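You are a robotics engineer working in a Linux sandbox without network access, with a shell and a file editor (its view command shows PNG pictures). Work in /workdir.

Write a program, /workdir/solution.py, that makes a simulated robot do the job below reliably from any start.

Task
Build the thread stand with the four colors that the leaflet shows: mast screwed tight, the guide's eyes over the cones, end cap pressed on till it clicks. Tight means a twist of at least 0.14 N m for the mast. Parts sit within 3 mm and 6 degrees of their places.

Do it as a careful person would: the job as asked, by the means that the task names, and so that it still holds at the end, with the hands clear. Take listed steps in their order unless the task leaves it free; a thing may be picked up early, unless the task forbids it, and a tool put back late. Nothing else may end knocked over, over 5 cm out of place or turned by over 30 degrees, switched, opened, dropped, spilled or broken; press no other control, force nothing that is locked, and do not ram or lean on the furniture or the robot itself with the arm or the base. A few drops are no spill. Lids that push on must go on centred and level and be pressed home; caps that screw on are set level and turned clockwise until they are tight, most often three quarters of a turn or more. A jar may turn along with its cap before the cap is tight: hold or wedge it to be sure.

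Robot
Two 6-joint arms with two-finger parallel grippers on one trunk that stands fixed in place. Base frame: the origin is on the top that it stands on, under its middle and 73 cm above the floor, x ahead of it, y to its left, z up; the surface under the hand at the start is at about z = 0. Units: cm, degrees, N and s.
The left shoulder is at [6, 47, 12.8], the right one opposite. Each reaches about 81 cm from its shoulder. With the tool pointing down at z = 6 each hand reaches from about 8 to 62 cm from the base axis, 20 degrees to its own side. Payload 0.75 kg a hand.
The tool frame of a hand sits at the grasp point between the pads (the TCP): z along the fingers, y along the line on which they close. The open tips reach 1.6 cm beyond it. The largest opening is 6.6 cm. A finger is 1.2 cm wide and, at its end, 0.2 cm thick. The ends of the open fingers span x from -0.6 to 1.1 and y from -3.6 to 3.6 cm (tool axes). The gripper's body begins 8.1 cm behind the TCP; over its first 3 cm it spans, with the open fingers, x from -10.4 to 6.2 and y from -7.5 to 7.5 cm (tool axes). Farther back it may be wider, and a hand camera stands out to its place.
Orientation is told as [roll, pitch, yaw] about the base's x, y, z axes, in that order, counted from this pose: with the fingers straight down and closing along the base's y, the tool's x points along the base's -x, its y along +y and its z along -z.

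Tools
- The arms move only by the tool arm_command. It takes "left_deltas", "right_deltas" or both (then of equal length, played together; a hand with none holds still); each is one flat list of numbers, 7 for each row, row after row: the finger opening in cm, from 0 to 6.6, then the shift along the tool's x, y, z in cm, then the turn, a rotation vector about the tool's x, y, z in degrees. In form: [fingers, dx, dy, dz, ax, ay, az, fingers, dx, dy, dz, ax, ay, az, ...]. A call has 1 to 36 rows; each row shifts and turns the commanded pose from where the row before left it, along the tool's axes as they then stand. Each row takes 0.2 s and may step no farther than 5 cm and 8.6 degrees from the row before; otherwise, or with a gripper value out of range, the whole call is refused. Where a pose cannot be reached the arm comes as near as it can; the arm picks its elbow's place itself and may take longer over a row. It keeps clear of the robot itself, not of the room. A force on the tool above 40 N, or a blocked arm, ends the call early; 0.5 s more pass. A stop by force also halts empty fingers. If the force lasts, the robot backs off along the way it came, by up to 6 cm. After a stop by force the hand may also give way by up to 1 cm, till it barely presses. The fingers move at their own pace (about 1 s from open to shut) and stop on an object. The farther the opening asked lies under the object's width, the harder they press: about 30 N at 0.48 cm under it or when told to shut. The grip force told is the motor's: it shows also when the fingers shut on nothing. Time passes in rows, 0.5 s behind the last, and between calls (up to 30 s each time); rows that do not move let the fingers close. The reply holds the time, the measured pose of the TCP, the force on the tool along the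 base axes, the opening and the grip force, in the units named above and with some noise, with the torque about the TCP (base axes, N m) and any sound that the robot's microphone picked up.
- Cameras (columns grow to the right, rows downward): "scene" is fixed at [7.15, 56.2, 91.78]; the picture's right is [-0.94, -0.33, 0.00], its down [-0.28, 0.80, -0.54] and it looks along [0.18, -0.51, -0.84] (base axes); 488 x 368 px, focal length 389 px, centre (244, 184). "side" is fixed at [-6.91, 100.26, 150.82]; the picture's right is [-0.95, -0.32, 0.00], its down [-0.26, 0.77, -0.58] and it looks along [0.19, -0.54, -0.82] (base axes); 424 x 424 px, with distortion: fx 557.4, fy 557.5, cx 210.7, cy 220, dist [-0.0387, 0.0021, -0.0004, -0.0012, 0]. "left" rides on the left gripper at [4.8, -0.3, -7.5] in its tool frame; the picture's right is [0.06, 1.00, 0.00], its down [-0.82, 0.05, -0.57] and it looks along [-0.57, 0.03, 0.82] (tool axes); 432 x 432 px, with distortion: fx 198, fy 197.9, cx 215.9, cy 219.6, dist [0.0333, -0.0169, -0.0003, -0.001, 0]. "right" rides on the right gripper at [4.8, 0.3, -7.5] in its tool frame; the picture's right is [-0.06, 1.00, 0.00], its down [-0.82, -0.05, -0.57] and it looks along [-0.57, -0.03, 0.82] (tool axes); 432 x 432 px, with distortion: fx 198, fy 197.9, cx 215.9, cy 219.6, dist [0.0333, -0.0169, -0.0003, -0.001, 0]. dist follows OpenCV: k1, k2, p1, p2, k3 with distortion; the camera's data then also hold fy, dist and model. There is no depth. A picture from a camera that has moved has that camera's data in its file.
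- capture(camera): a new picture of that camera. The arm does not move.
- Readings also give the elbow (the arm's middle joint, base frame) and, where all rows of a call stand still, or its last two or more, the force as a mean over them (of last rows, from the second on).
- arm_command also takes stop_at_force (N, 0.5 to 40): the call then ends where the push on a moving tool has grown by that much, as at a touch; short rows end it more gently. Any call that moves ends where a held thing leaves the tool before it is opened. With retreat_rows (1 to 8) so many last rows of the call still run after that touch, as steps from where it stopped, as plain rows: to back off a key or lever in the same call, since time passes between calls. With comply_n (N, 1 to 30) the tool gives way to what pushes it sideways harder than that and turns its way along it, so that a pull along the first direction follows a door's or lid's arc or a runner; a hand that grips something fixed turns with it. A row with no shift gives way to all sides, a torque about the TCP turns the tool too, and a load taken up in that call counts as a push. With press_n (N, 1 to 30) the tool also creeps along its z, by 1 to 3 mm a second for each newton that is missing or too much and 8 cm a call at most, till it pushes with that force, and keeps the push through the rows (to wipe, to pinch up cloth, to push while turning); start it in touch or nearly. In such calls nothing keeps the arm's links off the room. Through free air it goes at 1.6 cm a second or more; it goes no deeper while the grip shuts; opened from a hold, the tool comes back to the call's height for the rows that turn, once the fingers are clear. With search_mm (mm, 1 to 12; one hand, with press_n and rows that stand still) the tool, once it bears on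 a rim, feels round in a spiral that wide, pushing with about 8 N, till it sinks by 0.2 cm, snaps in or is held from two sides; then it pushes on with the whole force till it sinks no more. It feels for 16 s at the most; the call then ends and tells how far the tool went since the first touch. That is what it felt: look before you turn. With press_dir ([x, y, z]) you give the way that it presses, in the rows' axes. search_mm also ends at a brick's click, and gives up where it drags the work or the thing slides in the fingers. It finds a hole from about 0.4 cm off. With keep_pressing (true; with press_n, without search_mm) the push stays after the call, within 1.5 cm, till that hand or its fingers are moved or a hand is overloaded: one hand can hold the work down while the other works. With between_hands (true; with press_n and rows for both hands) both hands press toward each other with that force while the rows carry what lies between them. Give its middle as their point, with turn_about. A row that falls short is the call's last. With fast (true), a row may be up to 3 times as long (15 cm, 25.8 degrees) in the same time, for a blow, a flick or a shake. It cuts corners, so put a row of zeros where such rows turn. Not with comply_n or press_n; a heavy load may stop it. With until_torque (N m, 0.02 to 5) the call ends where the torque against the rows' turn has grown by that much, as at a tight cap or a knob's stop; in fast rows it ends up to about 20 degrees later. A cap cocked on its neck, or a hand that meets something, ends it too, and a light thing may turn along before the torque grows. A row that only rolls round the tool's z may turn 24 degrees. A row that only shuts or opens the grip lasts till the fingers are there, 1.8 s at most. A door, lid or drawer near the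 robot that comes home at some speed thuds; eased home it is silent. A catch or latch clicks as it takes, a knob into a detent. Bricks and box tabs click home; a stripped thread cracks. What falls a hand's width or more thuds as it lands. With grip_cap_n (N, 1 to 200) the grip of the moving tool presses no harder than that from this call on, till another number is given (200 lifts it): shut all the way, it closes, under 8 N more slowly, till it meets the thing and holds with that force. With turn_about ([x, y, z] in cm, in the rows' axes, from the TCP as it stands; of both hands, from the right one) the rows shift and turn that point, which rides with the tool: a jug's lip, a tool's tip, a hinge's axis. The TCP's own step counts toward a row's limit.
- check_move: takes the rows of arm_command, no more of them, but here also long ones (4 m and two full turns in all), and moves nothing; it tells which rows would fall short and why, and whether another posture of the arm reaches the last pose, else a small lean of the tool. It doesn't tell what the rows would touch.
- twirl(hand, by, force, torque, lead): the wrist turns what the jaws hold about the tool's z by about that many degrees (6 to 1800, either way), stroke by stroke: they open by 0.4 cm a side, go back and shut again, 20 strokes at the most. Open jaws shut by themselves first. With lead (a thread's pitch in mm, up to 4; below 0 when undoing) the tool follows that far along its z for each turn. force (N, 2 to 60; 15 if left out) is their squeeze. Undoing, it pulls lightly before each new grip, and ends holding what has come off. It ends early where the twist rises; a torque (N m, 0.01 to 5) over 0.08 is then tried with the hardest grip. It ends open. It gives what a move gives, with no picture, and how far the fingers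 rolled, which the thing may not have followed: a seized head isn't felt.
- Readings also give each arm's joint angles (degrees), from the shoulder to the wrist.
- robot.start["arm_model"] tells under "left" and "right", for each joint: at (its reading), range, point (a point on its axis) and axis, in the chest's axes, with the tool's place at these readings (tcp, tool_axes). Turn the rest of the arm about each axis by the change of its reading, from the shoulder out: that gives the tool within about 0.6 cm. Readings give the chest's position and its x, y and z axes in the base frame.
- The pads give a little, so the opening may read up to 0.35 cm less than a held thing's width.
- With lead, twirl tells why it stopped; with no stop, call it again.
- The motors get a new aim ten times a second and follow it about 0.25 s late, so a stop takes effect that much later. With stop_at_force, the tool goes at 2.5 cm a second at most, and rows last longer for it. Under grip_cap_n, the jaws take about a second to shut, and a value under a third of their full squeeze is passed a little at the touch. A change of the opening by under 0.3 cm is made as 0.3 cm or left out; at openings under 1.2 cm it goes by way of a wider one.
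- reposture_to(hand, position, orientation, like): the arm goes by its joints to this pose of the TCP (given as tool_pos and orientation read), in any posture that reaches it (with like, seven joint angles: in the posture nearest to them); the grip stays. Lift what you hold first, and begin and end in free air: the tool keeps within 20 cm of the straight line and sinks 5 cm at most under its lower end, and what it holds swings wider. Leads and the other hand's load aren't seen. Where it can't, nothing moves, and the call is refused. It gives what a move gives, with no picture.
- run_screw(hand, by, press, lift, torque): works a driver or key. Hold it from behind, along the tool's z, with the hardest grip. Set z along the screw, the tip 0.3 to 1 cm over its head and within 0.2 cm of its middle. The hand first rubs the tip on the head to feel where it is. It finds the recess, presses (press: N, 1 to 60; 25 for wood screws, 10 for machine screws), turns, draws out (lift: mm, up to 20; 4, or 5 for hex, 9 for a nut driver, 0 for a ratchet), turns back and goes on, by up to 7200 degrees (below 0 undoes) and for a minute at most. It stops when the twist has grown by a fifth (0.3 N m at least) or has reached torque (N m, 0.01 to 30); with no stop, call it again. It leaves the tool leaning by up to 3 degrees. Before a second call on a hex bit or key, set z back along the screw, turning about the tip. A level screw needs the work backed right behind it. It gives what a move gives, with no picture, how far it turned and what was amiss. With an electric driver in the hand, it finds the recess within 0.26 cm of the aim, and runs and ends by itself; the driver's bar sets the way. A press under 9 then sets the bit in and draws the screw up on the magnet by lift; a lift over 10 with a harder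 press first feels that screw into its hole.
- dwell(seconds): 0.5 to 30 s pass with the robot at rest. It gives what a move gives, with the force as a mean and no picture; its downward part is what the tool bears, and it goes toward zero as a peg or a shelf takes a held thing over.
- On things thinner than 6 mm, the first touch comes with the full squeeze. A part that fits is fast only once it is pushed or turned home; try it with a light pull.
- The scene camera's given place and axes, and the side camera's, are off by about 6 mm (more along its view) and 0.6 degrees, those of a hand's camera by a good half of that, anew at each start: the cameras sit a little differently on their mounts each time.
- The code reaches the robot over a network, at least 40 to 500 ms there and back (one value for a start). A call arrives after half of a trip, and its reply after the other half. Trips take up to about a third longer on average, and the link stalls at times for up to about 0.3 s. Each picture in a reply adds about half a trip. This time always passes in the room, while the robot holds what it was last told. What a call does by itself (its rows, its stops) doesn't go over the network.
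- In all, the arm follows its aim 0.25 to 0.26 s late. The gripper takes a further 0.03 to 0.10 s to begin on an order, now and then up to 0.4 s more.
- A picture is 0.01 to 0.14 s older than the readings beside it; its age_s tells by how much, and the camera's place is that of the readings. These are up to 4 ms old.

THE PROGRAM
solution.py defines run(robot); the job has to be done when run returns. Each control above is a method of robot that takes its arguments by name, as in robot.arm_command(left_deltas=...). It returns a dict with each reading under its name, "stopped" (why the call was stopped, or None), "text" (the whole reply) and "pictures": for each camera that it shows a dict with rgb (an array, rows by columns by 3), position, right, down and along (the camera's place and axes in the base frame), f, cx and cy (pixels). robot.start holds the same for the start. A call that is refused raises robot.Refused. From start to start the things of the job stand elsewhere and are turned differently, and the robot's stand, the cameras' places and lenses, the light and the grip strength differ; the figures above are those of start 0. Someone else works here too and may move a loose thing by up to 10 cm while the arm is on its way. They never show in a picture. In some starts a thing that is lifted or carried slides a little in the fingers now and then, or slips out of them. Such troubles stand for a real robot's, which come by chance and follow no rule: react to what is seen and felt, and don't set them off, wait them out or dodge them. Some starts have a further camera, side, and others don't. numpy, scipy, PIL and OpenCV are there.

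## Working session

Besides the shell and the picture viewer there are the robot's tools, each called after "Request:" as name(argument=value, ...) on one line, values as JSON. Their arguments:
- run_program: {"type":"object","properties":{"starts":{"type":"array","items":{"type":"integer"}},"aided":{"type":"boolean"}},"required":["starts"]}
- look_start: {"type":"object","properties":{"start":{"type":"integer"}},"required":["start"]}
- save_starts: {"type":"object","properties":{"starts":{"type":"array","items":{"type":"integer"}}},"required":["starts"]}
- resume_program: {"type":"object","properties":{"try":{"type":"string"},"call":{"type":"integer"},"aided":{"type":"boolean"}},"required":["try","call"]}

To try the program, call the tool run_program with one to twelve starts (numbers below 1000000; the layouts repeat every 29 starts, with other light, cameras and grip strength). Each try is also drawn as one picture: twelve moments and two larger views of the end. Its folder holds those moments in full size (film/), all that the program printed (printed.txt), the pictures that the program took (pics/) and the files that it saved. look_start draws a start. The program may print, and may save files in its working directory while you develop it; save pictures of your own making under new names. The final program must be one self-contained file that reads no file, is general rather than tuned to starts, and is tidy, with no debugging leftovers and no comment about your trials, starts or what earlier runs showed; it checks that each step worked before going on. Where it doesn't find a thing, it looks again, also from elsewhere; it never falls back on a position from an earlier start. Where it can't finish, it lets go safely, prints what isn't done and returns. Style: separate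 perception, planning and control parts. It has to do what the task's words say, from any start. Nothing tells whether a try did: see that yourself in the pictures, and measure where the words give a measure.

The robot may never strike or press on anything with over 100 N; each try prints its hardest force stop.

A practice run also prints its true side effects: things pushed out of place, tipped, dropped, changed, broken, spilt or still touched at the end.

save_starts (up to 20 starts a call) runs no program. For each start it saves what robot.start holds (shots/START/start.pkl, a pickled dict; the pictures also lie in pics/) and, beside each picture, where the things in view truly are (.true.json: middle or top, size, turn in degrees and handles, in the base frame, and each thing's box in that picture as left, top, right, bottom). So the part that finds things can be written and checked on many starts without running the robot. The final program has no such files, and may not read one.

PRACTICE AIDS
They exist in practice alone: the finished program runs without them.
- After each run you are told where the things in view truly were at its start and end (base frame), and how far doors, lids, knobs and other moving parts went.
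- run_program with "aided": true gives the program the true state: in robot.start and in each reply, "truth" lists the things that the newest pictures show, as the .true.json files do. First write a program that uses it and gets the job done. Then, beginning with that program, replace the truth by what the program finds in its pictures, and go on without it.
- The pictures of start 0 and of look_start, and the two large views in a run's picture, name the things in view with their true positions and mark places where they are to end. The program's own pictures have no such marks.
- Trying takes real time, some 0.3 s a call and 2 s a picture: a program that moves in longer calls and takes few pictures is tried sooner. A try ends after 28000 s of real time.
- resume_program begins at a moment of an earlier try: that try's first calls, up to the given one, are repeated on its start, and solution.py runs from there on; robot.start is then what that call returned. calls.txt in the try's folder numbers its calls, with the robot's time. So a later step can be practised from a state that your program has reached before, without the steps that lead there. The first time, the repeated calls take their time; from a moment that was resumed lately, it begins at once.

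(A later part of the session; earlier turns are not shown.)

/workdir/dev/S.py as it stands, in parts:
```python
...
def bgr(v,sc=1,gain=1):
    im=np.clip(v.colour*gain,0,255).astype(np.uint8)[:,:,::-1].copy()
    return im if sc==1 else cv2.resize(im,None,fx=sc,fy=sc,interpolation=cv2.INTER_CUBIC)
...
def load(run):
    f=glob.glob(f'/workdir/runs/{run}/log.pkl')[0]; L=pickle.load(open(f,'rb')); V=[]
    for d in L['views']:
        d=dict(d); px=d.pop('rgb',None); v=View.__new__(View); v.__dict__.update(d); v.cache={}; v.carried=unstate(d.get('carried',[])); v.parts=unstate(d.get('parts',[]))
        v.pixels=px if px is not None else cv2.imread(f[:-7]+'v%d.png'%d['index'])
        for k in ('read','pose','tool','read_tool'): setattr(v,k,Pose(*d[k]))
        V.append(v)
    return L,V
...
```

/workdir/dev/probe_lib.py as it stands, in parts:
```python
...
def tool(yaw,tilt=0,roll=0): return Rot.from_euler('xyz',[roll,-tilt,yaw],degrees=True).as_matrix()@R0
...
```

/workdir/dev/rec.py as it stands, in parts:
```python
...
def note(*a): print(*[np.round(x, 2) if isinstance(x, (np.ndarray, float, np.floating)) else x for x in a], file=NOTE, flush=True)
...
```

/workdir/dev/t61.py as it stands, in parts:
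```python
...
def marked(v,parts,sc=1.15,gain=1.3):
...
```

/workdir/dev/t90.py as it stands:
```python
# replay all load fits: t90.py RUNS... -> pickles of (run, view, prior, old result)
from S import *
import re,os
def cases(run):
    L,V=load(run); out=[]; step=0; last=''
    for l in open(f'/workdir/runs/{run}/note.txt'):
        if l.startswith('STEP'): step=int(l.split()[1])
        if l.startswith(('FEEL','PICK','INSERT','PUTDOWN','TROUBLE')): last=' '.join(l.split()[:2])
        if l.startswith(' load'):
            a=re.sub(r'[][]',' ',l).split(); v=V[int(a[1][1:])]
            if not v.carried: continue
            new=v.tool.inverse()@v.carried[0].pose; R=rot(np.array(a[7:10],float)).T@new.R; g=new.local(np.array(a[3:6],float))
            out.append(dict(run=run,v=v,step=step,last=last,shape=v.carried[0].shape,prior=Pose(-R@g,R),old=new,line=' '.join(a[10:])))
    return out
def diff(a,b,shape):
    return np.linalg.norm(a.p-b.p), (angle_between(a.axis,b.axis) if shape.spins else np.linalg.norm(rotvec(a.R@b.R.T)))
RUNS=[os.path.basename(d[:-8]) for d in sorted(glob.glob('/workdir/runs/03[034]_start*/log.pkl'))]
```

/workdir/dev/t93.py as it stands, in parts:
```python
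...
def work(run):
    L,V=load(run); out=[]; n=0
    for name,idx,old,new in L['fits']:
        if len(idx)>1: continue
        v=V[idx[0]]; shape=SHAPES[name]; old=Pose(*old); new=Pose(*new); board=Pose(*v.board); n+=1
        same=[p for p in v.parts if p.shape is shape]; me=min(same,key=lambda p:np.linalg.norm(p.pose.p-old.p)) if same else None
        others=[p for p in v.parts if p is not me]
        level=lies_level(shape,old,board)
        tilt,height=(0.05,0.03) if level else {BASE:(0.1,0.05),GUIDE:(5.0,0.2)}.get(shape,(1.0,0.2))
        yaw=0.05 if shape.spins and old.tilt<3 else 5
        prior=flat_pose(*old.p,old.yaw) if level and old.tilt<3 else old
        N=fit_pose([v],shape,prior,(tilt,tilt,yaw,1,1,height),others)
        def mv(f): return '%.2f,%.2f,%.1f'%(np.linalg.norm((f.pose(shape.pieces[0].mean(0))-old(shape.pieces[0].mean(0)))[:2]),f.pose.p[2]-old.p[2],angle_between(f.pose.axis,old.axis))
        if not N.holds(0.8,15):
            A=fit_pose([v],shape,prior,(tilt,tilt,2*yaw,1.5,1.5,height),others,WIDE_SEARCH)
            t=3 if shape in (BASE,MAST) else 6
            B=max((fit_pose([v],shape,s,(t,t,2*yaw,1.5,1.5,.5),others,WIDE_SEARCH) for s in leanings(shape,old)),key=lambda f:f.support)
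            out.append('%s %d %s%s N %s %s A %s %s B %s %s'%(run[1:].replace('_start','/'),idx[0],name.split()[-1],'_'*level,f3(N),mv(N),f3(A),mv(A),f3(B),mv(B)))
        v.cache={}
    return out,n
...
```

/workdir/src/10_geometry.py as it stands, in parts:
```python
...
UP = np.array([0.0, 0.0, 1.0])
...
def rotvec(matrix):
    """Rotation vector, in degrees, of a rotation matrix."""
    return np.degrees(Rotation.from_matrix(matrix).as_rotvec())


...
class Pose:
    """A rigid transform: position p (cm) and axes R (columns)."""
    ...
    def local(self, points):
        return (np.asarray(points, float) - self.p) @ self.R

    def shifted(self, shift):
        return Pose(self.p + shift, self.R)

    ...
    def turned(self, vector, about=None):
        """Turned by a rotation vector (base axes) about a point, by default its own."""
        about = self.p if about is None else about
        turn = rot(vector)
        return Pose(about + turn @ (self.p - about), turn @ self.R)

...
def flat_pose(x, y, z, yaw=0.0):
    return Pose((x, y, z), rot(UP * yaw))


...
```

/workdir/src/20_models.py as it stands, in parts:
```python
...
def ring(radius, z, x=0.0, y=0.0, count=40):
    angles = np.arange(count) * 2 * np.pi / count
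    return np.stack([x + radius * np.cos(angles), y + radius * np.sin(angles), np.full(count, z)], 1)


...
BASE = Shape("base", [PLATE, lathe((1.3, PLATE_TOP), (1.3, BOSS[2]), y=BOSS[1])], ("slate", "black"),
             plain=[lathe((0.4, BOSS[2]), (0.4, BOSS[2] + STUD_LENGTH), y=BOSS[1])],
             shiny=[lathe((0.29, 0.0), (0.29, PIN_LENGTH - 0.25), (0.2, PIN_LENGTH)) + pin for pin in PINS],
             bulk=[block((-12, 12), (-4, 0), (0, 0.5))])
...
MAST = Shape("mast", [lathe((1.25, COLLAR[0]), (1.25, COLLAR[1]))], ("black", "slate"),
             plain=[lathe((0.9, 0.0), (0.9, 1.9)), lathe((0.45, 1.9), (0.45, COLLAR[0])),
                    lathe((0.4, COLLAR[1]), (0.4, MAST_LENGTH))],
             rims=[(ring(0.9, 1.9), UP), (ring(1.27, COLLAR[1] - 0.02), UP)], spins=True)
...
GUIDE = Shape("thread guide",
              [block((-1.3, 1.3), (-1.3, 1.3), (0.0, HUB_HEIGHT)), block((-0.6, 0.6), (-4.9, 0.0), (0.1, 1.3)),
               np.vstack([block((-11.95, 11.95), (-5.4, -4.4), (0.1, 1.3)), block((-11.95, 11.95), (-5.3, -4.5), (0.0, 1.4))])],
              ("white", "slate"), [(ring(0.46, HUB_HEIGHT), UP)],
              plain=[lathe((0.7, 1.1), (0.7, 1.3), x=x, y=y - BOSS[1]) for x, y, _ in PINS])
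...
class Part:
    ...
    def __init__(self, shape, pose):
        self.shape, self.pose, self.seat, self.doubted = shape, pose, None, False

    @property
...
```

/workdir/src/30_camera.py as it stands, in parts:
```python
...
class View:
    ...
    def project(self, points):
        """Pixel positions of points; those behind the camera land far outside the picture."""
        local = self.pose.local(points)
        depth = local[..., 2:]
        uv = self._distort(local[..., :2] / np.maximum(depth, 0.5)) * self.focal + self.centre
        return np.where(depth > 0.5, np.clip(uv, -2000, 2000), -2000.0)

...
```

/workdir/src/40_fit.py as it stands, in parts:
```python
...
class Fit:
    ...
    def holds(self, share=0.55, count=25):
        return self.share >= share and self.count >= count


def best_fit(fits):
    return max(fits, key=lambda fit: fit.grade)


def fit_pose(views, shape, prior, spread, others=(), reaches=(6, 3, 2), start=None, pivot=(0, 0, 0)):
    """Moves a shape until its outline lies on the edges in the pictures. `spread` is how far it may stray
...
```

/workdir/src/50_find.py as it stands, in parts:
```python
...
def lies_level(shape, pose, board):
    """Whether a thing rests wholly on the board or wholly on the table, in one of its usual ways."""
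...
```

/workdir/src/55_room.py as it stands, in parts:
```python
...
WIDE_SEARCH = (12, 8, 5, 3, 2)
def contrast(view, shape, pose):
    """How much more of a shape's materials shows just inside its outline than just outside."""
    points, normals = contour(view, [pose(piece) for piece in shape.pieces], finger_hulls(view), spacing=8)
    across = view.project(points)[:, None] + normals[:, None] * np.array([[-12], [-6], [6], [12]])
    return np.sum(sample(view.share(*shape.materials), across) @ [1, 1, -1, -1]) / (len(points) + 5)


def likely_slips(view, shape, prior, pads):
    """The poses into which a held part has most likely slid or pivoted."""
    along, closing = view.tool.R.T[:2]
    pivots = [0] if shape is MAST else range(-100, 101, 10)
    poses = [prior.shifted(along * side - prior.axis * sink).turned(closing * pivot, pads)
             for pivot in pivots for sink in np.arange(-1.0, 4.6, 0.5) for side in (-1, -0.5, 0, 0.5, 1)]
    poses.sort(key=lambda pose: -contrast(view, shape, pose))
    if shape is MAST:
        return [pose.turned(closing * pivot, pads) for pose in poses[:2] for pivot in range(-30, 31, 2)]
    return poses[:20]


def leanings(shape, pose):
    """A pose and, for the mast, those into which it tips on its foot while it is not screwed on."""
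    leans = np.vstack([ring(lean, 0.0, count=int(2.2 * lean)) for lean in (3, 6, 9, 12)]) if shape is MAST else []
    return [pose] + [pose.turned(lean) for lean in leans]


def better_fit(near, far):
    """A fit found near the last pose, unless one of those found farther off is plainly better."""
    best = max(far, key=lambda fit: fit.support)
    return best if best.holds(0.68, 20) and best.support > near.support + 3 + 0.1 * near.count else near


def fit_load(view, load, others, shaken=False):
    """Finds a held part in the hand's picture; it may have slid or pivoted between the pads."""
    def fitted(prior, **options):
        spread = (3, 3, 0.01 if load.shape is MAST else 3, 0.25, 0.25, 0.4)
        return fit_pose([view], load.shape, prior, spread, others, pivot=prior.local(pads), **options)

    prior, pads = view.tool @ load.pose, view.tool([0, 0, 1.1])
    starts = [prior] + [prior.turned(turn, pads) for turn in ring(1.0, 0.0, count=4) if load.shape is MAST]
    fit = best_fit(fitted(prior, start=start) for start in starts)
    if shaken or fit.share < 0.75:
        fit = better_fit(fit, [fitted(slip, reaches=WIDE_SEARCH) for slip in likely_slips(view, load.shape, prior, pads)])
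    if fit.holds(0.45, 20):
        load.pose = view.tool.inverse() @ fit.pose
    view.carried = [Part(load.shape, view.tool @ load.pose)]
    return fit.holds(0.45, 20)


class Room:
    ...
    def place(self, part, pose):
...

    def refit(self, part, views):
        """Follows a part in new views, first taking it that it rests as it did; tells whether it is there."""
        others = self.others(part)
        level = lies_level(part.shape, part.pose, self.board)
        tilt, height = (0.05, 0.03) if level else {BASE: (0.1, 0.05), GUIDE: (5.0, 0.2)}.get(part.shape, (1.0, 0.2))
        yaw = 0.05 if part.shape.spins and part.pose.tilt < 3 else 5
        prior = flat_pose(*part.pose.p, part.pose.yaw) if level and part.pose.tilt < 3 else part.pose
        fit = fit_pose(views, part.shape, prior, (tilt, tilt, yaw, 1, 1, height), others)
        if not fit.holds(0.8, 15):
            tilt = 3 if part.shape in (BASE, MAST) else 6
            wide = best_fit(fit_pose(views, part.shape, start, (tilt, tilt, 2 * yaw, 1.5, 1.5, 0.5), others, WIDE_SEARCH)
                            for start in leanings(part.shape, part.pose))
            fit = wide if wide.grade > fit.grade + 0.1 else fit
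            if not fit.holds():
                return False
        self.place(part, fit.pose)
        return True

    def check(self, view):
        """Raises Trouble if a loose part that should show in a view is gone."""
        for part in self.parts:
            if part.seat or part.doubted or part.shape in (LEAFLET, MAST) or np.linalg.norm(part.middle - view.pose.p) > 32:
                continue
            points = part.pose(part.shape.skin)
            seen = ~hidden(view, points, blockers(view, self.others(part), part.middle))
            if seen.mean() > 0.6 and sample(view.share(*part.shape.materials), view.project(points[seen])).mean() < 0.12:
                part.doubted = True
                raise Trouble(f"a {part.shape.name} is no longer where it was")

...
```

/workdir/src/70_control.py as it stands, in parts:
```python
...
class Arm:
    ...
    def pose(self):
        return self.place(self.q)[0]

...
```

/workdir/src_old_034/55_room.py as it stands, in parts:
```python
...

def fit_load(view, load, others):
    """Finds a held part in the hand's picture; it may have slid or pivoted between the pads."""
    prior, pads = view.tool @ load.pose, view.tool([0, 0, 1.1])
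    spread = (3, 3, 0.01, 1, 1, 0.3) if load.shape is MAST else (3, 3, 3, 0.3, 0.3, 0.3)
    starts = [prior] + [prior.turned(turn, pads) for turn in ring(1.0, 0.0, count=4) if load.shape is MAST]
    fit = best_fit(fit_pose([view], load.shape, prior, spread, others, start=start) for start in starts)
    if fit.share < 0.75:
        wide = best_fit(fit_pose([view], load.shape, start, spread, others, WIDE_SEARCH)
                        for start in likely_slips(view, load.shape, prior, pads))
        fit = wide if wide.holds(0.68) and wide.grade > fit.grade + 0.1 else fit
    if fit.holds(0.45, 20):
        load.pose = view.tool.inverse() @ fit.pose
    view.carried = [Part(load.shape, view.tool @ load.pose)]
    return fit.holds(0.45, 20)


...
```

```bash
cd /workdir/dev && sed -i "s/'_'\*level/'_'*int(level)/" t93.py && time OMP_NUM_THREADS=1 python3 t93.py; awk '{print $3}' ../v/refits.txt | sort | uniq -c; grep " base\| mast" ../v/refits.txt | grep -v "^34/23\|^34/11" | head -60
```

```text
1712 160
     27 base
      2 base_
      1 cap
      3 cap_
      9 cone
     31 cone_
     33 guide
      4 guide_
      1 holder
     48 mast
      1 mast_
30/0 69 mast N 0.79/126/55 0.32,-0.08,0.2 A 0.81/128/55 0.32,-0.08,0.2 B 0.79/126/55 0.31,-0.11,0.1
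30/0 70 mast N 0.67/95/33 0.08,-0.04,0.1 A 0.67/94/32 0.08,-0.03,0.1 B 0.70/104/39 0.15,0.75,0.4
30/14 78 mast N 0.78/109/48 0.28,0.14,0.6 A 0.79/111/48 0.28,0.13,0.6 B 0.82/119/52 3.71,-0.52,12.5
30/21 126 mast N 0.00/0/-0 0.00,0.00,0.0 A 0.00/0/-0 0.00,0.00,0.0 B 0.58/22/6 2.91,0.15,8.6
30/21 137 mast N 0.00/0/-0 0.00,0.00,0.0 A 0.00/0/-0 0.00,0.00,0.0 B 0.62/15/4 4.73,0.03,12.6
30/21 148 mast N 0.00/0/-0 0.00,0.00,0.0 A 0.00/0/-0 0.00,0.00,0.0 B 0.52/16/4 3.21,0.02,9.1
30/21 159 mast N 0.00/0/-0 0.00,0.00,0.0 A 0.00/0/-0 0.00,0.00,0.0 B 0.59/22/7 2.97,0.12,10.6
30/21 170 mast N 0.00/0/-0 0.00,0.00,0.0 A 0.00/0/-0 0.00,0.00,0.0 B 0.58/22/7 2.92,0.07,8.7
30/21 181 mast N 0.00/0/-0 0.00,0.00,0.0 A 0.00/0/-0 0.00,0.00,0.0 B 0.61/23/8 3.02,0.01,11.0
30/4 91 base N 0.00/0/-0 0.00,0.00,0.0 A 0.00/0/-0 0.00,0.00,0.0 B 0.00/0/-0 0.00,0.00,0.0
30/4 92 base N 0.00/0/-0 0.00,0.00,0.0 A 0.00/0/-0 0.00,0.00,0.0 B 0.00/0/-0 0.00,0.00,0.0
30/4 93 base N 0.00/0/-0 0.00,0.00,0.0 A 0.00/0/-0 0.00,0.00,0.0 B 0.00/0/-0 0.00,0.00,0.0
30/4 93 mast N 0.78/64/23 0.03,0.04,0.3 A 0.78/64/23 0.04,0.04,0.3 B 0.81/67/26 0.09,0.10,1.7
30/4 94 base N 0.00/0/-0 0.00,0.00,0.0 A 0.00/0/-0 0.00,0.00,0.0 B 0.00/0/-0 0.00,0.00,0.0
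30/4 94 mast N 0.78/66/28 0.05,0.08,0.6 A 0.78/66/28 0.05,0.08,0.6 B 0.80/68/31 0.12,0.15,1.4
30/4 95 base N 0.00/0/-0 0.00,0.00,0.0 A 0.00/0/-0 0.00,0.00,0.0 B 0.00/0/-0 0.00,0.00,0.0
30/4 95 mast N 0.69/50/22 0.01,-0.00,0.2 A 0.69/50/22 0.01,-0.00,0.3 B 0.82/58/26 0.01,0.01,2.4
30/4 96 base N 0.00/0/-0 0.00,0.00,0.0 A 0.00/0/-0 0.00,0.00,0.0 B 0.00/0/-0 0.00,0.00,0.0
30/4 96 mast N 0.76/74/28 0.04,0.05,0.5 A 0.76/74/28 0.04,0.05,0.5 B 0.80/80/35 0.07,-0.07,2.8
30/4 97 base N 0.00/0/-0 0.00,0.00,0.0 A 0.00/0/-0 0.00,0.00,0.0 B 0.00/0/-0 0.00,0.00,0.0
30/4 98 base N 0.00/0/-0 0.00,0.00,0.0 A 0.00/0/-0 0.00,0.00,0.0 B 0.00/0/-0 0.00,0.00,0.0
30/4 99 base N 0.00/0/-0 0.00,0.00,0.0 A 0.00/0/-0 0.00,0.00,0.0 B 0.00/0/-0 0.00,0.00,0.0
30/4 100 base N 0.00/0/-0 0.00,0.00,0.0 A 0.00/0/-0 0.00,0.00,0.0 B 0.00/0/-0 0.00,0.00,0.0
30/4 100 mast N 0.80/51/18 0.03,-0.01,0.5 A 0.80/51/18 0.03,-0.01,0.5 B 0.85/55/24 0.02,0.07,2.6
30/4 108 base N 0.79/50/22 0.04,0.00,0.0 A 0.79/50/22 0.04,0.00,0.0 B 0.80/51/23 0.02,0.02,0.3
30/7 70 mast N 0.75/131/61 0.21,-0.00,0.2 A 0.71/123/52 0.21,0.01,1.3 B 0.72/124/52 0.22,0.03,1.9
30/7 73 base N 0.00/0/-0 0.00,0.00,0.0 A 0.00/0/-0 0.00,0.00,0.0 B 0.00/0/-0 0.00,0.00,0.0
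30/7 74 base N 0.00/0/-0 0.00,0.00,0.0 A 0.00/0/-0 0.00,0.00,0.0 B 0.00/0/-0 0.00,0.00,0.0
30/7 74 mast N 0.14/5/-7 0.25,0.00,0.1 A 0.98/56/30 0.57,0.14,0.3 B 0.98/54/32 0.50,0.25,2.9
30/7 75 base N 0.00/0/-0 0.00,0.00,0.0 A 0.00/0/-0 0.00,0.00,0.0 B 0.00/0/-0 0.00,0.00,0.0
30/7 84 base N 0.00/0/-0 0.00,0.00,0.0 A 0.00/0/-0 0.00,0.00,0.0 B 0.00/0/-0 0.00,0.00,0.0
30/7 85 base N 0.00/0/-0 0.00,0.00,0.0 A 0.00/0/-0 0.00,0.00,0.0 B 0.00/0/-0 0.00,0.00,0.0
30/7 86 base N 0.00/0/-0 0.00,0.00,0.0 A 0.00/0/-0 0.00,0.00,0.0 B 0.00/0/-0 0.00,0.00,0.0
30/7 95 base N 0.00/0/-0 0.00,0.00,0.0 A 0.00/0/-0 0.00,0.00,0.0 B 0.00/0/-0 0.00,0.00,0.0
30/7 96 base N 0.00/0/-0 0.00,0.00,0.0 A 0.00/0/-0 0.00,0.00,0.0 B 0.00/0/-0 0.00,0.00,0.0
30/7 97 base N 0.00/0/-0 0.00,0.00,0.0 A 0.00/0/-0 0.00,0.00,0.0 B 0.00/0/-0 0.00,0.00,0.0
30/7 106 base N 0.00/0/-0 0.00,0.00,0.0 A 0.00/0/-0 0.00,0.00,0.0 B 0.00/0/-0 0.00,0.00,0.0
30/7 107 base N 0.00/0/-0 0.00,0.00,0.0 A 0.00/0/-0 0.00,0.00,0.0 B 0.00/0/-0 0.00,0.00,0.0
30/7 108 base N 0.00/0/-0 0.00,0.00,0.0 A 0.00/0/-0 0.00,0.00,0.0 B 0.00/0/-0 0.00,0.00,0.0
30/7 117 base N 0.00/0/-0 0.00,0.00,0.0 A 0.00/0/-0 0.00,0.00,0.0 B 0.00/0/-0 0.00,0.00,0.0
30/7 117 mast N 0.77/50/23 0.13,0.02,0.1 A 0.77/50/23 0.13,0.02,0.1 B 0.77/50/24 0.11,0.01,2.0
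30/7 118 base N 0.00/0/-0 0.00,0.00,0.0 A 0.00/0/-0 0.00,0.00,0.0 B 0.00/0/-0 0.00,0.00,0.0
30/7 118 mast N 0.72/68/28 0.19,0.08,0.2 A 0.72/67/27 0.20,0.09,0.2 B 0.86/81/37 0.40,0.38,4.7
30/7 119 base N 0.00/0/-0 0.00,0.00,0.0 A 0.00/0/-0 0.00,0.00,0.0 B 0.00/0/-0 0.00,0.00,0.0
30/7 119 mast N 0.74/17/8 0.07,-0.01,0.1 A 0.53/25/5 1.21,-0.01,0.2 B 0.59/29/8 1.16,0.10,5.4
30/7 120 base N 0.00/0/-0 0.00,0.00,0.0 A 0.00/0/-0 0.00,0.00,0.0 B 0.00/0/-0 0.00,0.00,0.0
30/7 120 mast N 0.90/9/5 0.10,-0.00,0.0 A 0.90/9/5 0.10,-0.00,0.0 B 0.92/11/6 2.85,-0.00,8.8
33/1 85 mast N 0.77/131/60 0.33,0.00,0.4 A 0.77/131/60 0.33,0.00,0.4 B 0.77/131/60 0.32,-0.03,0.5
33/1 87 mast N 0.68/106/32 0.41,0.15,1.0 A 0.65/102/34 0.41,0.12,1.0 B 0.85/132/66 0.35,0.45,0.7
33/1 95 mast N 0.77/140/54 0.09,0.04,0.5 A 0.77/139/54 0.09,0.04,0.5 B 0.79/142/54 0.08,0.06,0.6
33/13 99 mast N 0.69/102/42 0.11,0.05,0.4 A 0.69/102/42 0.11,0.05,0.4 B 0.70/103/44 0.12,0.07,0.4
33/13 108 mast N 0.79/97/47 0.07,0.04,0.0 A 0.79/97/47 0.07,0.04,0.0 B 0.74/107/46 3.23,0.36,13.1
33/14 114 mast N 0.79/121/57 0.36,0.09,0.5 A 0.79/121/57 0.36,0.10,0.5 B 0.79/122/57 0.37,0.13,0.6
33/14 115 mast N 0.78/129/55 0.12,0.05,0.0 A 0.79/128/54 0.12,0.05,0.0 B 0.78/127/53 0.12,0.06,0.0
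33/14 116 mast N 0.77/127/56 0.28,0.00,0.5 A 0.77/127/56 0.28,0.00,0.5 B 0.77/127/56 0.28,0.01,0.5
33/21 55 base_ N 0.77/82/40 0.04,-0.00,0.0 A 0.78/83/41 0.04,-0.00,0.0 B 0.77/82/40 0.05,0.01,0.3
33/21 87 mast N 0.78/130/63 0.11,0.04,0.3 A 0.78/130/63 0.11,0.04,0.3 B 0.79/132/64 0.12,0.05,0.3
33/25 77 mast N 0.77/100/49 0.02,-0.00,0.3 A 0.77/100/49 0.02,-0.00,0.3 B 0.80/104/52 0.02,0.01,0.8
33/7 85 mast N 0.48/69/9 0.24,-0.01,0.6 A 0.63/91/22 0.47,-0.01,1.3 B 0.68/102/38 2.80,-0.91,9.5
33/7 102 mast N 0.43/62/4 0.08,-0.05,0.3 A 0.46/66/7 0.14,-0.02,0.5 B 0.74/109/44 0.61,-0.03,2.1
real	1m21.657s
user	2m27.709s
sys	0m11.646s
```

```bash
cd /workdir/dev && python3 - <<'E'
for l in open('../v/refits.txt'):
    a=l.split(); N,A,B=[list(map(float,a[i].split('/'))) for i in (4,7,10)]
    ok=lambda F: F[0]>=.68 and F[1]>=20 and F[2]>N[2]+3+.1*N[1]
    if N[1]>0 and (ok(A) or ok(B) or not(N[0]>=.55 and N[1]>=25)) and not (a[0]=='34/15' and int(a[1])>80) and a[0] not in('30/7','30/4'): print(l.rstrip(),'=>','A'*ok(A),'B'*ok(B))
E
```

```text
30/0 79 cap_ N 0.78/36/17 0.01,-0.00,0.0 A 0.78/36/17 0.01,-0.00,0.0 B 0.89/40/24 0.05,-0.14,0.5 =>  B
30/14 51 cone_ N 0.54/75/23 0.13,0.00,0.0 A 0.83/118/31 0.30,-0.07,0.0 B 0.69/95/40 0.08,-0.18,1.2 =>  B
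30/2 42 cone_ N 0.73/93/31 0.09,-0.02,0.0 A 0.73/93/31 0.09,-0.02,0.0 B 0.82/103/58 0.11,-0.29,0.4 =>  B
30/21 124 guide_ N 0.65/198/92 0.03,-0.01,0.0 A 0.66/199/92 0.03,-0.01,0.0 B 0.89/275/139 0.05,-0.15,1.0 =>  B
33/1 87 mast N 0.68/106/32 0.41,0.15,1.0 A 0.65/102/34 0.41,0.12,1.0 B 0.85/132/66 0.35,0.45,0.7 =>  B
33/13 62 cone_ N 0.56/77/25 0.09,-0.01,0.1 A 0.53/77/20 0.51,-0.04,0.0 B 0.77/109/56 0.23,-0.16,0.5 =>  B
33/14 57 cone_ N 0.56/80/26 0.11,-0.01,0.2 A 0.71/106/16 0.53,-0.05,0.2 B 0.83/123/65 0.32,-0.20,0.3 =>  B
33/14 61 cone_ N 0.02/3/-40 0.15,0.00,0.0 A 0.07/8/-36 1.13,0.00,0.0 B 0.06/7/-36 1.17,0.02,0.6 =>  
33/14 78 cone_ N 0.54/75/24 0.09,0.00,0.1 A 0.73/105/25 0.39,-0.06,0.1 B 0.75/107/54 0.21,-0.12,0.4 =>  B
33/14 92 cone_ N 0.63/87/27 0.09,-0.04,0.0 A 0.85/120/38 0.31,-0.06,0.0 B 0.70/95/40 0.03,-0.17,1.3 =>  B
33/21 92 guide_ N 0.65/199/91 0.03,-0.01,0.0 A 0.65/199/91 0.03,-0.01,0.0 B 0.86/265/114 0.02,-0.16,4.9 =>  B
33/25 73 guide_ N 0.17/60/-64 0.30,-0.00,0.0 A 0.88/313/165 0.82,-0.01,0.0 B 0.89/317/177 0.81,0.03,1.0 => A B
33/7 85 mast N 0.48/69/9 0.24,-0.01,0.6 A 0.63/91/22 0.47,-0.01,1.3 B 0.68/102/38 2.80,-0.91,9.5 =>  B
33/7 102 mast N 0.43/62/4 0.08,-0.05,0.3 A 0.46/66/7 0.14,-0.02,0.5 B 0.74/109/44 0.61,-0.03,2.1 =>  B
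33/7 119 mast N 0.46/67/10 0.17,0.01,0.5 A 0.72/111/41 0.57,0.08,1.8 B 0.71/111/42 0.60,0.16,1.9 => A B
34/11 129 mast_ N 0.22/31/-19 0.28,0.00,0.0 A 0.24/34/-18 0.29,0.00,0.0 B 0.68/84/29 4.65,0.75,11.3 =>  B
34/15 42 cone_ N 0.79/98/46 0.01,-0.02,0.0 A 0.79/98/46 0.01,-0.02,0.0 B 0.86/106/59 0.02,-0.13,0.5 =>  B
34/15 72 mast N 0.55/28/8 0.32,-0.02,0.9 A 0.79/33/15 0.59,-0.04,1.8 B 0.87/34/18 0.78,0.07,2.3 => A B
34/15 73 mast N 0.48/28/7 0.04,0.01,0.2 A 0.49/28/7 0.05,0.01,0.1 B 0.73/33/14 3.90,0.07,13.1 =>  B
34/15 76 guide N 0.13/33/-68 0.14,-0.09,2.6 A 0.14/35/-57 0.63,0.03,2.6 B 0.16/39/-57 0.73,0.21,3.9 =>  
34/23 52 cone_ N 0.72/92/40 0.12,-0.01,0.0 A 0.72/92/40 0.12,-0.01,0.0 B 0.82/104/55 0.12,-0.19,0.4 =>  B
34/23 91 mast N 0.42/55/1 0.17,-0.01,1.3 A 0.74/101/35 0.66,-0.01,1.1 B 0.87/127/62 0.86,0.03,1.8 => A B
34/23 92 mast N 0.49/67/14 0.30,0.04,0.8 A 0.54/74/15 0.32,0.08,0.8 B 0.92/129/62 1.52,-0.37,4.4 =>  B
34/23 97 mast N 0.20/28/-22 0.14,-0.01,0.1 A 0.23/32/-23 0.23,-0.03,0.2 B 0.48/72/4 1.08,-0.29,3.2 =>  
34/23 105 mast N 0.24/36/-21 0.14,-0.05,0.1 A 0.44/72/5 0.69,0.16,0.2 B 0.52/74/12 4.73,0.17,13.5 =>  
34/23 123 guide N 0.09/22/-69 0.16,0.04,0.5 A 0.11/27/-63 0.49,0.03,0.9 B 0.11/27/-63 0.48,0.07,1.1 =>  
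34/26 43 cone_ N 0.01/1/-43 0.27,0.00,0.0 A 0.07/9/-35 1.33,0.00,0.0 B 0.06/7/-37 1.01,-0.06,2.5 =>  
34/5 52 cone_ N 0.73/95/40 0.03,-0.02,0.0 A 0.73/95/40 0.03,-0.02,0.0 B 0.80/105/56 0.01,-0.22,0.3 =>  B
34/5 79 mast N 0.27/48/-18 0.03,0.00,0.5 A 0.27/47/-20 0.43,0.02,1.7 B 0.45/50/-0 4.40,-0.23,14.6 =>  
34/6 65 cone_ N 0.79/106/23 0.17,-0.04,0.1 A 0.79/107/23 0.17,-0.04,0.1 B 0.69/90/38 0.16,-0.24,1.7 =>  B
```

```bash
cd /workdir && python3 - <<'E'
import glob,re,numpy as np,collections
np.set_printoptions(suppress=True,linewidth=220,precision=2)
M=collections.defaultdict(list); S=collections.defaultdict(list); T=collections.defaultdict(list)
kind=lambda s:'holder' if s<4 else 'cone' if s<8 else ['mast','guide','cap'][s-8]
for f in sorted(glob.glob('runs/03[034]_start*/note.txt')):
    run=f.split('/')[1][1:].replace('_start','/'); L=[l for l in open(f) if not l.startswith(('  #','TEXT'))]
    for i,l in enumerate(L):
        if l.startswith('STEP'): k=kind(int(l.split()[1]))
        if l.startswith('FEEL False') and run not in('34/11','34/23'): M[k].append((float(re.search(r' h \[([^]]*)\]',l).group(1).split()[-1]),run))
        if l.startswith('LOWER'):
            z=np.array(re.search(r'\[([^]]*)\]',l).group(1).split(),float); a=re.sub(r'[][]',' ',L[i-1]).split()
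            if l.split()[1]=='True': S[k].append((*z,run)); T[k].append((float(a[5]),np.hypot(float(a[7]),float(a[8])),run))
for k in S:
    m=np.array([x[0] for x in M[k]]); z=np.array([x[2] for x in S[k]]); r=np.array([np.hypot(*x[:2]) for x in S[k]]); t=np.array([x[1] for x in T[k]]); sl=np.array([x[0] for x in T[k]])
    P=lambda a:np.percentile(a,[0,5,50,95,100]) if len(a) else ''
    print(k,len(z),'miss',len(m),P(m),'seat z',P(z),'side',P(r),'turn',P(t),'slid',P(sl))
print([(x[0],x[1]) for x in M['mast'] if abs(x[0])>.22]); print([(x[2],x[3]) for x in S['mast'] if abs(x[2])>.2]); print([(round(x[1],1),x[2]) for x in T['guide'] if x[1]>2.5]); print([(x[2],x[3]) for x in S['guide'] if abs(x[2])>.2])
E
```

```text
holder 104 miss 20 [-0.3  -0.3  -0.02  0.43  0.77] seat z [-0.12 -0.08  0.03  0.13  0.31] side [0.   0.01 0.06 0.15 0.32] turn [0.02 0.03 0.15 1.46 3.17] slid [-0.11 -0.05  0.01  0.07  0.12]
cone 104 miss 20 [-0.38 -0.3   0.01  0.33  0.57] seat z [-0.43 -0.11  0.09  0.25  0.68] side [0.03 0.05 0.15 0.36 0.67] turn [0.01 0.03 0.11 0.41 0.83] slid [-0.1  -0.04  0.01  0.1   0.32]
mast 24 miss 84 [-0.45 -0.43  0.    0.44  0.61] seat z [-0.13 -0.12 -0.04  0.05  0.08] side [0.06 0.13 0.29 0.73 1.08] turn [0.09 0.16 0.53 1.29 3.53] slid [-0.14 -0.03  0.01  0.07  0.13]
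guide 21 miss 10 [-0.38 -0.34 -0.24  0.28  0.38] seat z [-0.2  -0.12 -0.01  0.24  0.36] side [0.04 0.05 0.11 0.3  0.36] turn [0.   0.05 0.23 2.01 5.78] slid [-0.07 -0.03  0.02  0.06  0.09]
cap 28 miss 2 [-0.5  -0.48 -0.33 -0.18 -0.16] seat z [-0.29 -0.14  0.11  0.26  0.38] side [0.01 0.02 0.09 0.15 0.18] turn [0.   0.03 0.19 0.4  0.44] slid [-0.12 -0.06 -0.01  0.05  0.15]
[(0.28, '30/14'), (0.61, '30/20'), (0.32, '30/20'), (0.44, '30/20'), (0.46, '30/20'), (0.28, '30/20'), (0.49, '30/20'), (-0.28, '30/20'), (0.61, '30/20'), (0.27, '30/21'), (0.38, '30/21'), (0.44, '30/7'), (-0.44, '33/24'), (-0.44, '34/5'), (-0.38, '34/5'), (-0.24, '34/5'), (-0.41, '34/5'), (-0.43, '34/5'), (-0.43, '34/5'), (-0.45, '34/5')]
[]
[(np.float64(5.8), '34/15')]
[(np.float64(0.24), '33/7'), (np.float64(0.36), '34/15')]
```

```bash
cd /workdir/dev && cat > t94.py <<'E'
from t90 import *
for run,ids in (('034_start11',(72,82,95)),('034_start23',(72,74)),('034_start19',(64,65,70)),('034_start5',(68,77))):
    for x in cases(run):
        v=x['v']
        if v.index in ids and x['shape'] is MAST:
            v.carried=[]; prior=v.tool@x['prior']; pads=v.tool([0,0,1.1])
            F=lambda p,**o: fit_pose([v],MAST,p,(3,3,.01,.25,.25,.4),v.parts,pivot=p.local(pads),**o)
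            N=best_fit(F(prior,start=s) for s in [prior]+[prior.turned(t,pads) for t in ring(1.0,0,count=4)])
            print(run[4:],v.index,'N %.2f/%d/%.0f'%(N.share,N.count,N.support),end=' | ')
            base=prior.turned(rotvec(N.pose.R@prior.R.T),pads)
            for sink in np.arange(-1,4.6,.5):
                f=F(base.shifted(-base.axis*sink),reaches=(8,5,3,2)); g=f.pose.local(v.tool.p)-prior.local(v.tool.p)
                print('%.1f:%.0f'%(g[2],f.support),end=' ')
            print()
E
python3 t94.py
```

```text
start11 72 N 0.90/35/16 | -1.0:1 -0.5:4 0.1:16 0.8:22 1.1:24 1.4:25 1.9:21 2.6:31 3.0:36 4.0:34 4.2:38 4.4:39 
start11 82 N 0.82/40/16 | -0.9:18 -0.6:16 -0.1:15 0.6:17 1.1:17 1.4:18 1.9:18 2.4:19 2.8:30 3.3:1 3.9:-2 4.6:-4 
start11 95 N 0.79/42/15 | -0.9:4 -0.3:8 0.1:14 0.4:11 0.7:11 1.5:10 1.9:7 2.4:25 3.0:-6 3.6:-15 4.2:-6 4.7:-11 
start23 72 N 0.86/42/20 | -1.0:0 -0.5:-1 0.3:4 0.5:3 1.1:21 2.1:47 2.1:48 2.2:48 3.6:30 3.8:34 4.0:34 4.2:28 
start23 74 N 0.86/43/21 | -0.9:20 -0.4:19 0.2:20 0.7:24 1.1:25 1.3:13 2.5:41 2.7:43 2.8:44 3.0:41 3.1:34 3.9:6 
start19 64 N 0.98/65/32 | -0.8:27 -0.0:32 0.0:32 0.0:32 0.0:32 1.4:2 1.9:-1 2.4:-4 3.0:-7 3.4:-25 3.9:-30 4.2:-21 
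start19 65 N 0.86/50/24 | -0.7:16 0.0:14 0.0:14 0.1:15 1.0:5 1.6:8 1.9:8 2.3:9 2.9:6 3.1:-1 3.5:-6 4.3:-6 
start19 70 N 0.91/58/28 | -0.7:14 0.1:28 0.1:28 0.1:28 0.7:7 1.3:5 1.9:4 2.4:2 3.0:6 3.4:-19 3.8:-16 4.2:-11 
start5 68 N 0.85/52/25 | -0.9:12 0.1:25 0.1:8 0.1:7 0.1:7 1.5:-8 2.0:4 2.5:3 3.0:1 3.5:-11 4.0:-21 4.3:-24 
start5 77 N 0.73/45/19 | -0.9:-3 -0.0:13 -0.0:20 0.0:19 0.4:12 1.5:5 2.0:3 2.5:2 3.0:0 3.5:-24 3.8:-22 4.3:-29 
```

```bash
cd /workdir && python3 - <<'E'
p='src/55_room.py'; s=open(p).read()
a=s.index('def likely_slips'); b=s.index('def leanings')
s=s[:a]+'''def likely_slips(view, shape, prior, pads):
    """The poses into which a held part has most likely slid or pivoted."""
    (along, closing), sinks = view.tool.R.T[:2], np.arange(-1.0, 4.6, 0.5)
    if shape is MAST:
        return ([prior.shifted(-prior.axis * sink) for sink in sinks]
                + [prior.turned(closing * pivot, pads) for pivot in range(-30, 31, 2)])
    poses = [prior.shifted(along * side - prior.axis * sink).turned(closing * pivot, pads)
             for pivot in range(-100, 101, 10) for sink in sinks for side in (-1, -0.5, 0, 0.5, 1)]
    return sorted(poses, key=lambda pose: -contrast(view, shape, pose))[:20]


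'''+s[b:]
s=s.replace("def fit_load(view, load, others, shaken=False):","def fit_load(view, load, others):")
s=s.replace("    if shaken or fit.share < 0.75:\n","    if fit.share < 0.75 or load.shape is MAST:  # its dark collar may seem to fit where it has slid away\n")
a=s.index('    def refit'); b=s.index('    def check')
s=s[:a]+'''    def refit(self, part, views):
        """Follows a part in new views, first taking it that it rests as it did; tells whether it is there."""
        others = self.others(part)
        level = lies_level(part.shape, part.pose, self.board)
        tilt, height = (0.05, 0.03) if level else {BASE: (0.1, 0.05), GUIDE: (5.0, 0.2)}.get(part.shape, (1.0, 0.2))
        yaw = 0.05 if part.shape.spins and part.pose.tilt < 3 else 5
        prior = flat_pose(*part.pose.p, part.pose.yaw) if level and part.pose.tilt < 3 else part.pose
        fit = fit_pose(views, part.shape, prior, (tilt, tilt, yaw, 1, 1, height), others)
        if not fit.holds(0.8, 15):
            fit = better_fit(fit, [fit_pose(views, part.shape, prior, (tilt, tilt, 2 * yaw, 1.5, 1.5, height), others, WIDE_SEARCH)])
        if not fit.holds(0.7 if part.shape is BASE else 0.8, 15) and not part.screwed:
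            tilt = 3 if part.shape in (BASE, MAST) else 6
            fit = better_fit(fit, [fit_pose(views, part.shape, start, (tilt, tilt, 2 * yaw, 1.5, 1.5, 0.5), others, WIDE_SEARCH)
                                   for start in leanings(part.shape, part.pose)])
        there = fit.holds(0.7, 50) if part.screwed else fit.holds(0.8, 15) or fit.holds()
        if there:
            self.place(part, fit.pose)
        return there

'''+s[b:]
open(p,'w').write(s)
p='src/20_models.py'; s=open(p).read()
s=s.replace("        self.shape, self.pose, self.seat, self.doubted = shape, pose, None, False\n","        self.shape, self.pose, self.seat = shape, pose, None\n        self.doubted = self.screwed = False\n")
open(p,'w').write(s)
E
cd dev && OMP_NUM_THREADS=1 python3 t91.py mast && python3 - <<'E'
import pickle
R=pickle.load(open('/workdir/v/loads.pkl','rb'))
for r in sorted(R,key=lambda r:-(r[9][2]-r[8][2]-3-.1*r[8][1])):
    m=r[9][2]-r[8][2]-3-.1*r[8][1]
    if m>-4 and r[0] not in('034_start11','034_start23'): print(r[0],r[1],r[3],'%.1f'%m,'mv %.2f %.1f'%r[7],'N %.2f/%d/%.0f'%r[8],'W %.2f/%d/%.0f'%r[9])
E
```

```text
30/7 64 mast INSERT le old 0.83/62 g2.50 | d 1.37 4.1 mv 1.31 4.2 N 0.83/62/29 W 0.92/73/40 
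33/25 64 mast INSERT le old 0.75/66 g2.48 | d 0.53 1.0 mv 0.56 0.3 N 0.86/74/35 W 0.85/74/35 
34/11 72 mast INSERT le old 0.86/37 g0.72 | d 4.23 1.2 mv 4.28 1.0 N 0.90/35/16 W 0.85/99/46 
34/11 73 mast FEEL Fals old 0.81/17 WIDE g0.7 | d 1.53 1.5 mv 1.42 0.9 N 0.54/25/7 W 0.83/39/19 
34/11 83 mast FEEL Fals old 0.98/50 g0.72 | d 3.19 0.6 mv 3.32 2.2 N 0.96/49/24 W 0.89/103/50 
34/11 86 mast INSERT le old 0.96/49 g0.74 | d 4.60 1.4 mv 4.65 1.0 N 0.90/47/25 W 0.71/111/38 
34/11 95 mast INSERT le old 0.76/38 g0.72 | d 2.93 2.9 mv 2.92 2.4 N 0.79/42/15 W 0.75/89/32 
34/11 96 mast FEEL Fals old 0.78/38 g0.72 | d 2.02 6.2 mv 1.58 4.5 N 0.78/39/14 W 0.88/43/24 
34/11 97 mast FEEL True old 0.98/48 WIDE g0.7 | d 3.15 6.6 mv 2.70 0.7 N 0.67/35/11 W 0.72/80/28 
34/11 98 mast FEEL True old 0.92/48 g0.72 | d 2.96 0.5 mv 2.98 0.2 N 0.96/46/25 W 0.81/87/39 
34/11 99 mast FEEL Fals old 0.98/45 g0.72 | d 2.94 0.2 mv 3.10 1.3 N 0.91/43/23 W 0.90/93/44 
34/11 100 mast FEEL Fals old 0.95/42 g0.72 | d 2.66 0.2 mv 2.90 1.6 N 0.95/42/24 W 0.95/98/51 
34/11 101 mast INSERT le old 0.82/36 g0.68 | d 2.65 2.2 mv 2.68 2.3 N 0.84/41/14 W 0.79/81/35 
34/11 102 mast FEEL Fals old 0.82/14 WIDE g0.7 | d 2.62 0.3 mv 2.64 0.9 N 0.62/31/8 W 0.80/86/41 
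34/11 111 mast INSERT le old 0.91/42 g0.72 | d 1.82 0.6 mv 1.89 1.4 N 0.91/40/23 W 0.74/85/33 
34/11 125 mast INSERT le old 0.95/39 g0.70 | d 2.53 0.0 mv 2.64 1.9 N 0.96/46/23 W 0.87/90/46 
34/11 126 mast FEEL Fals old 0.98/40 g0.70 | d 2.70 0.3 mv 2.68 0.5 N 0.98/47/25 W 0.87/89/41 
34/11 127 mast FEEL Fals old 0.98/40 g0.70 | d 2.93 3.6 mv 2.88 3.6 N 0.98/45/26 W 0.80/81/35 
34/11 128 mast PUTDOWN l old 0.79/38 g0.70 | d 3.21 0.2 mv 3.43 1.9 N 0.81/39/20 W 0.73/77/32 
34/23 72 mast INSERT le old 0.86/42 g0.69 | d 2.37 3.7 mv 2.48 2.8 N 0.86/42/20 W 0.78/94/39 
34/23 73 mast FEEL Fals old 0.73/36 WIDE g0.6 | d 2.97 3.5 mv 2.96 2.4 N 0.59/29/9 W 0.77/95/35 
34/23 74 mast FEEL Fals old 0.85/41 g0.72 | d 2.85 2.3 mv 2.89 1.7 N 0.86/43/21 W 0.75/93/38 
34/5 77 mast FEEL Fals old 0.90/57 WIDE g2.4 | d 1.11 3.6 mv 0.21 0.6 N 0.73/45/19 W 0.75/47/19 
184 wide 184
034_start19 71 FEEL False 6.1 mv 0.95 3.1 N 0.65/36/12 W 0.86/49/24
034_start5 78 FEEL True 3.4 mv 1.12 3.5 N 0.61/43/13 W 0.74/50/24
030_start7 64 INSERT left 1.8 mv 1.31 4.2 N 0.83/62/29 W 0.92/73/40
034_start19 68 FEEL False -1.3 mv 0.28 0.8 N 0.80/47/21 W 0.90/54/27
034_start5 73 FEEL False -2.6 mv 0.06 0.1 N 0.69/41/19 W 0.79/49/24
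034_start10 78 INSERT left -3.0 mv 0.11 0.1 N 0.85/57/30 W 0.96/65/35
034_start19 65 INSERT left -3.2 mv 0.07 0.1 N 0.86/50/24 W 0.92/56/29
034_start5 69 FEEL False -3.4 mv 0.02 0.1 N 0.74/45/20 W 0.80/49/24
034_start6 81 INSERT left -4.0 mv 0.18 0.3 N 0.84/58/29 W 0.90/63/34
```

```bash
cd /workdir/dev && cat > t95.py <<'E'
from t90 import *
from t61 import marked
R={(r[0],r[1]):r for r in pickle.load(open('/workdir/v/loads.pkl','rb'))}
rows=[[],[],[]]
for a in sys.argv[1:]:
    run,i=a.split(':'); L,V=load(run); v=V[int(i)]; r=R[run,int(i)]
    c=v.project((v.tool@Pose(*r[11]))(UP*6)); sc=3; h=62
    crop=lambda im: cv2.getRectSubPix(im,(2*h*sc,2*h*sc),tuple(map(float,(c+[0,12]+.5)*sc-.5)))
    rows[0].append(crop(bgr(v,sc,2.0)))
    for k,j in ((1,12),(2,10)):
        v.carried[0].pose=v.tool@Pose(*r[j]); rows[k].append(crop(marked(v,[],sc,2.0)))
cv2.imwrite('/workdir/v/m.png',np.vstack([np.hstack(r) for r in rows]))
E
python3 t95.py 030_start7:64 034_start19:71 034_start19:70 034_start5:78; grep -A12 "load v64" ../runs/030_start7/note.txt | grep -v "^  #" | cut -c1-150; grep "load v6[3-7]" ../runs/030_start7/note.txt
```

```text
 load v64 slid [-0.08  0.01  0.03] turned [-0.18  0.04  0.05] 0.83/62   g2.50
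 refit base v64 1 p[23.82 -0.65  0.64] t2.0/-175 y129.9 moved [-0.05  0.08  0.01] 0.97/72 
FEEL False off [ 0.03 -0.01] h [0.35 0.25 0.25 0.24 0.2  0.09 0.1 ] side [0.16 0.21 0.03 0.12 0.23 0.3  0.22] Fz 3.2
 load v65 slid [ 0.   -0.02 -0.03] turned [-0.03 -1.   -0.02] 0.86/65   g2.50
 refit base v65 1 p[23.83 -0.68  0.64] t2.0/-175 y130.0 moved [ 0.01 -0.03  0.  ] 0.97/73 
 load v63 slid [-0.05 -0.11 -0.  ] turned [-0.26  0.05  0.06] 0.95/71   g2.50
 load v64 slid [-0.08  0.01  0.03] turned [-0.18  0.04  0.05] 0.83/62   g2.50
 load v65 slid [ 0.   -0.02 -0.03] turned [-0.03 -1.   -0.02] 0.86/65   g2.50
 load v66 slid [-0.04  0.01 -0.1 ] turned [-0.08 -0.07  0.02] 0.90/66   g2.50
 load v67 slid [ 0.08 -0.04  0.13] turned [-0.67  0.37  0.16] 0.84/64   g2.50
```

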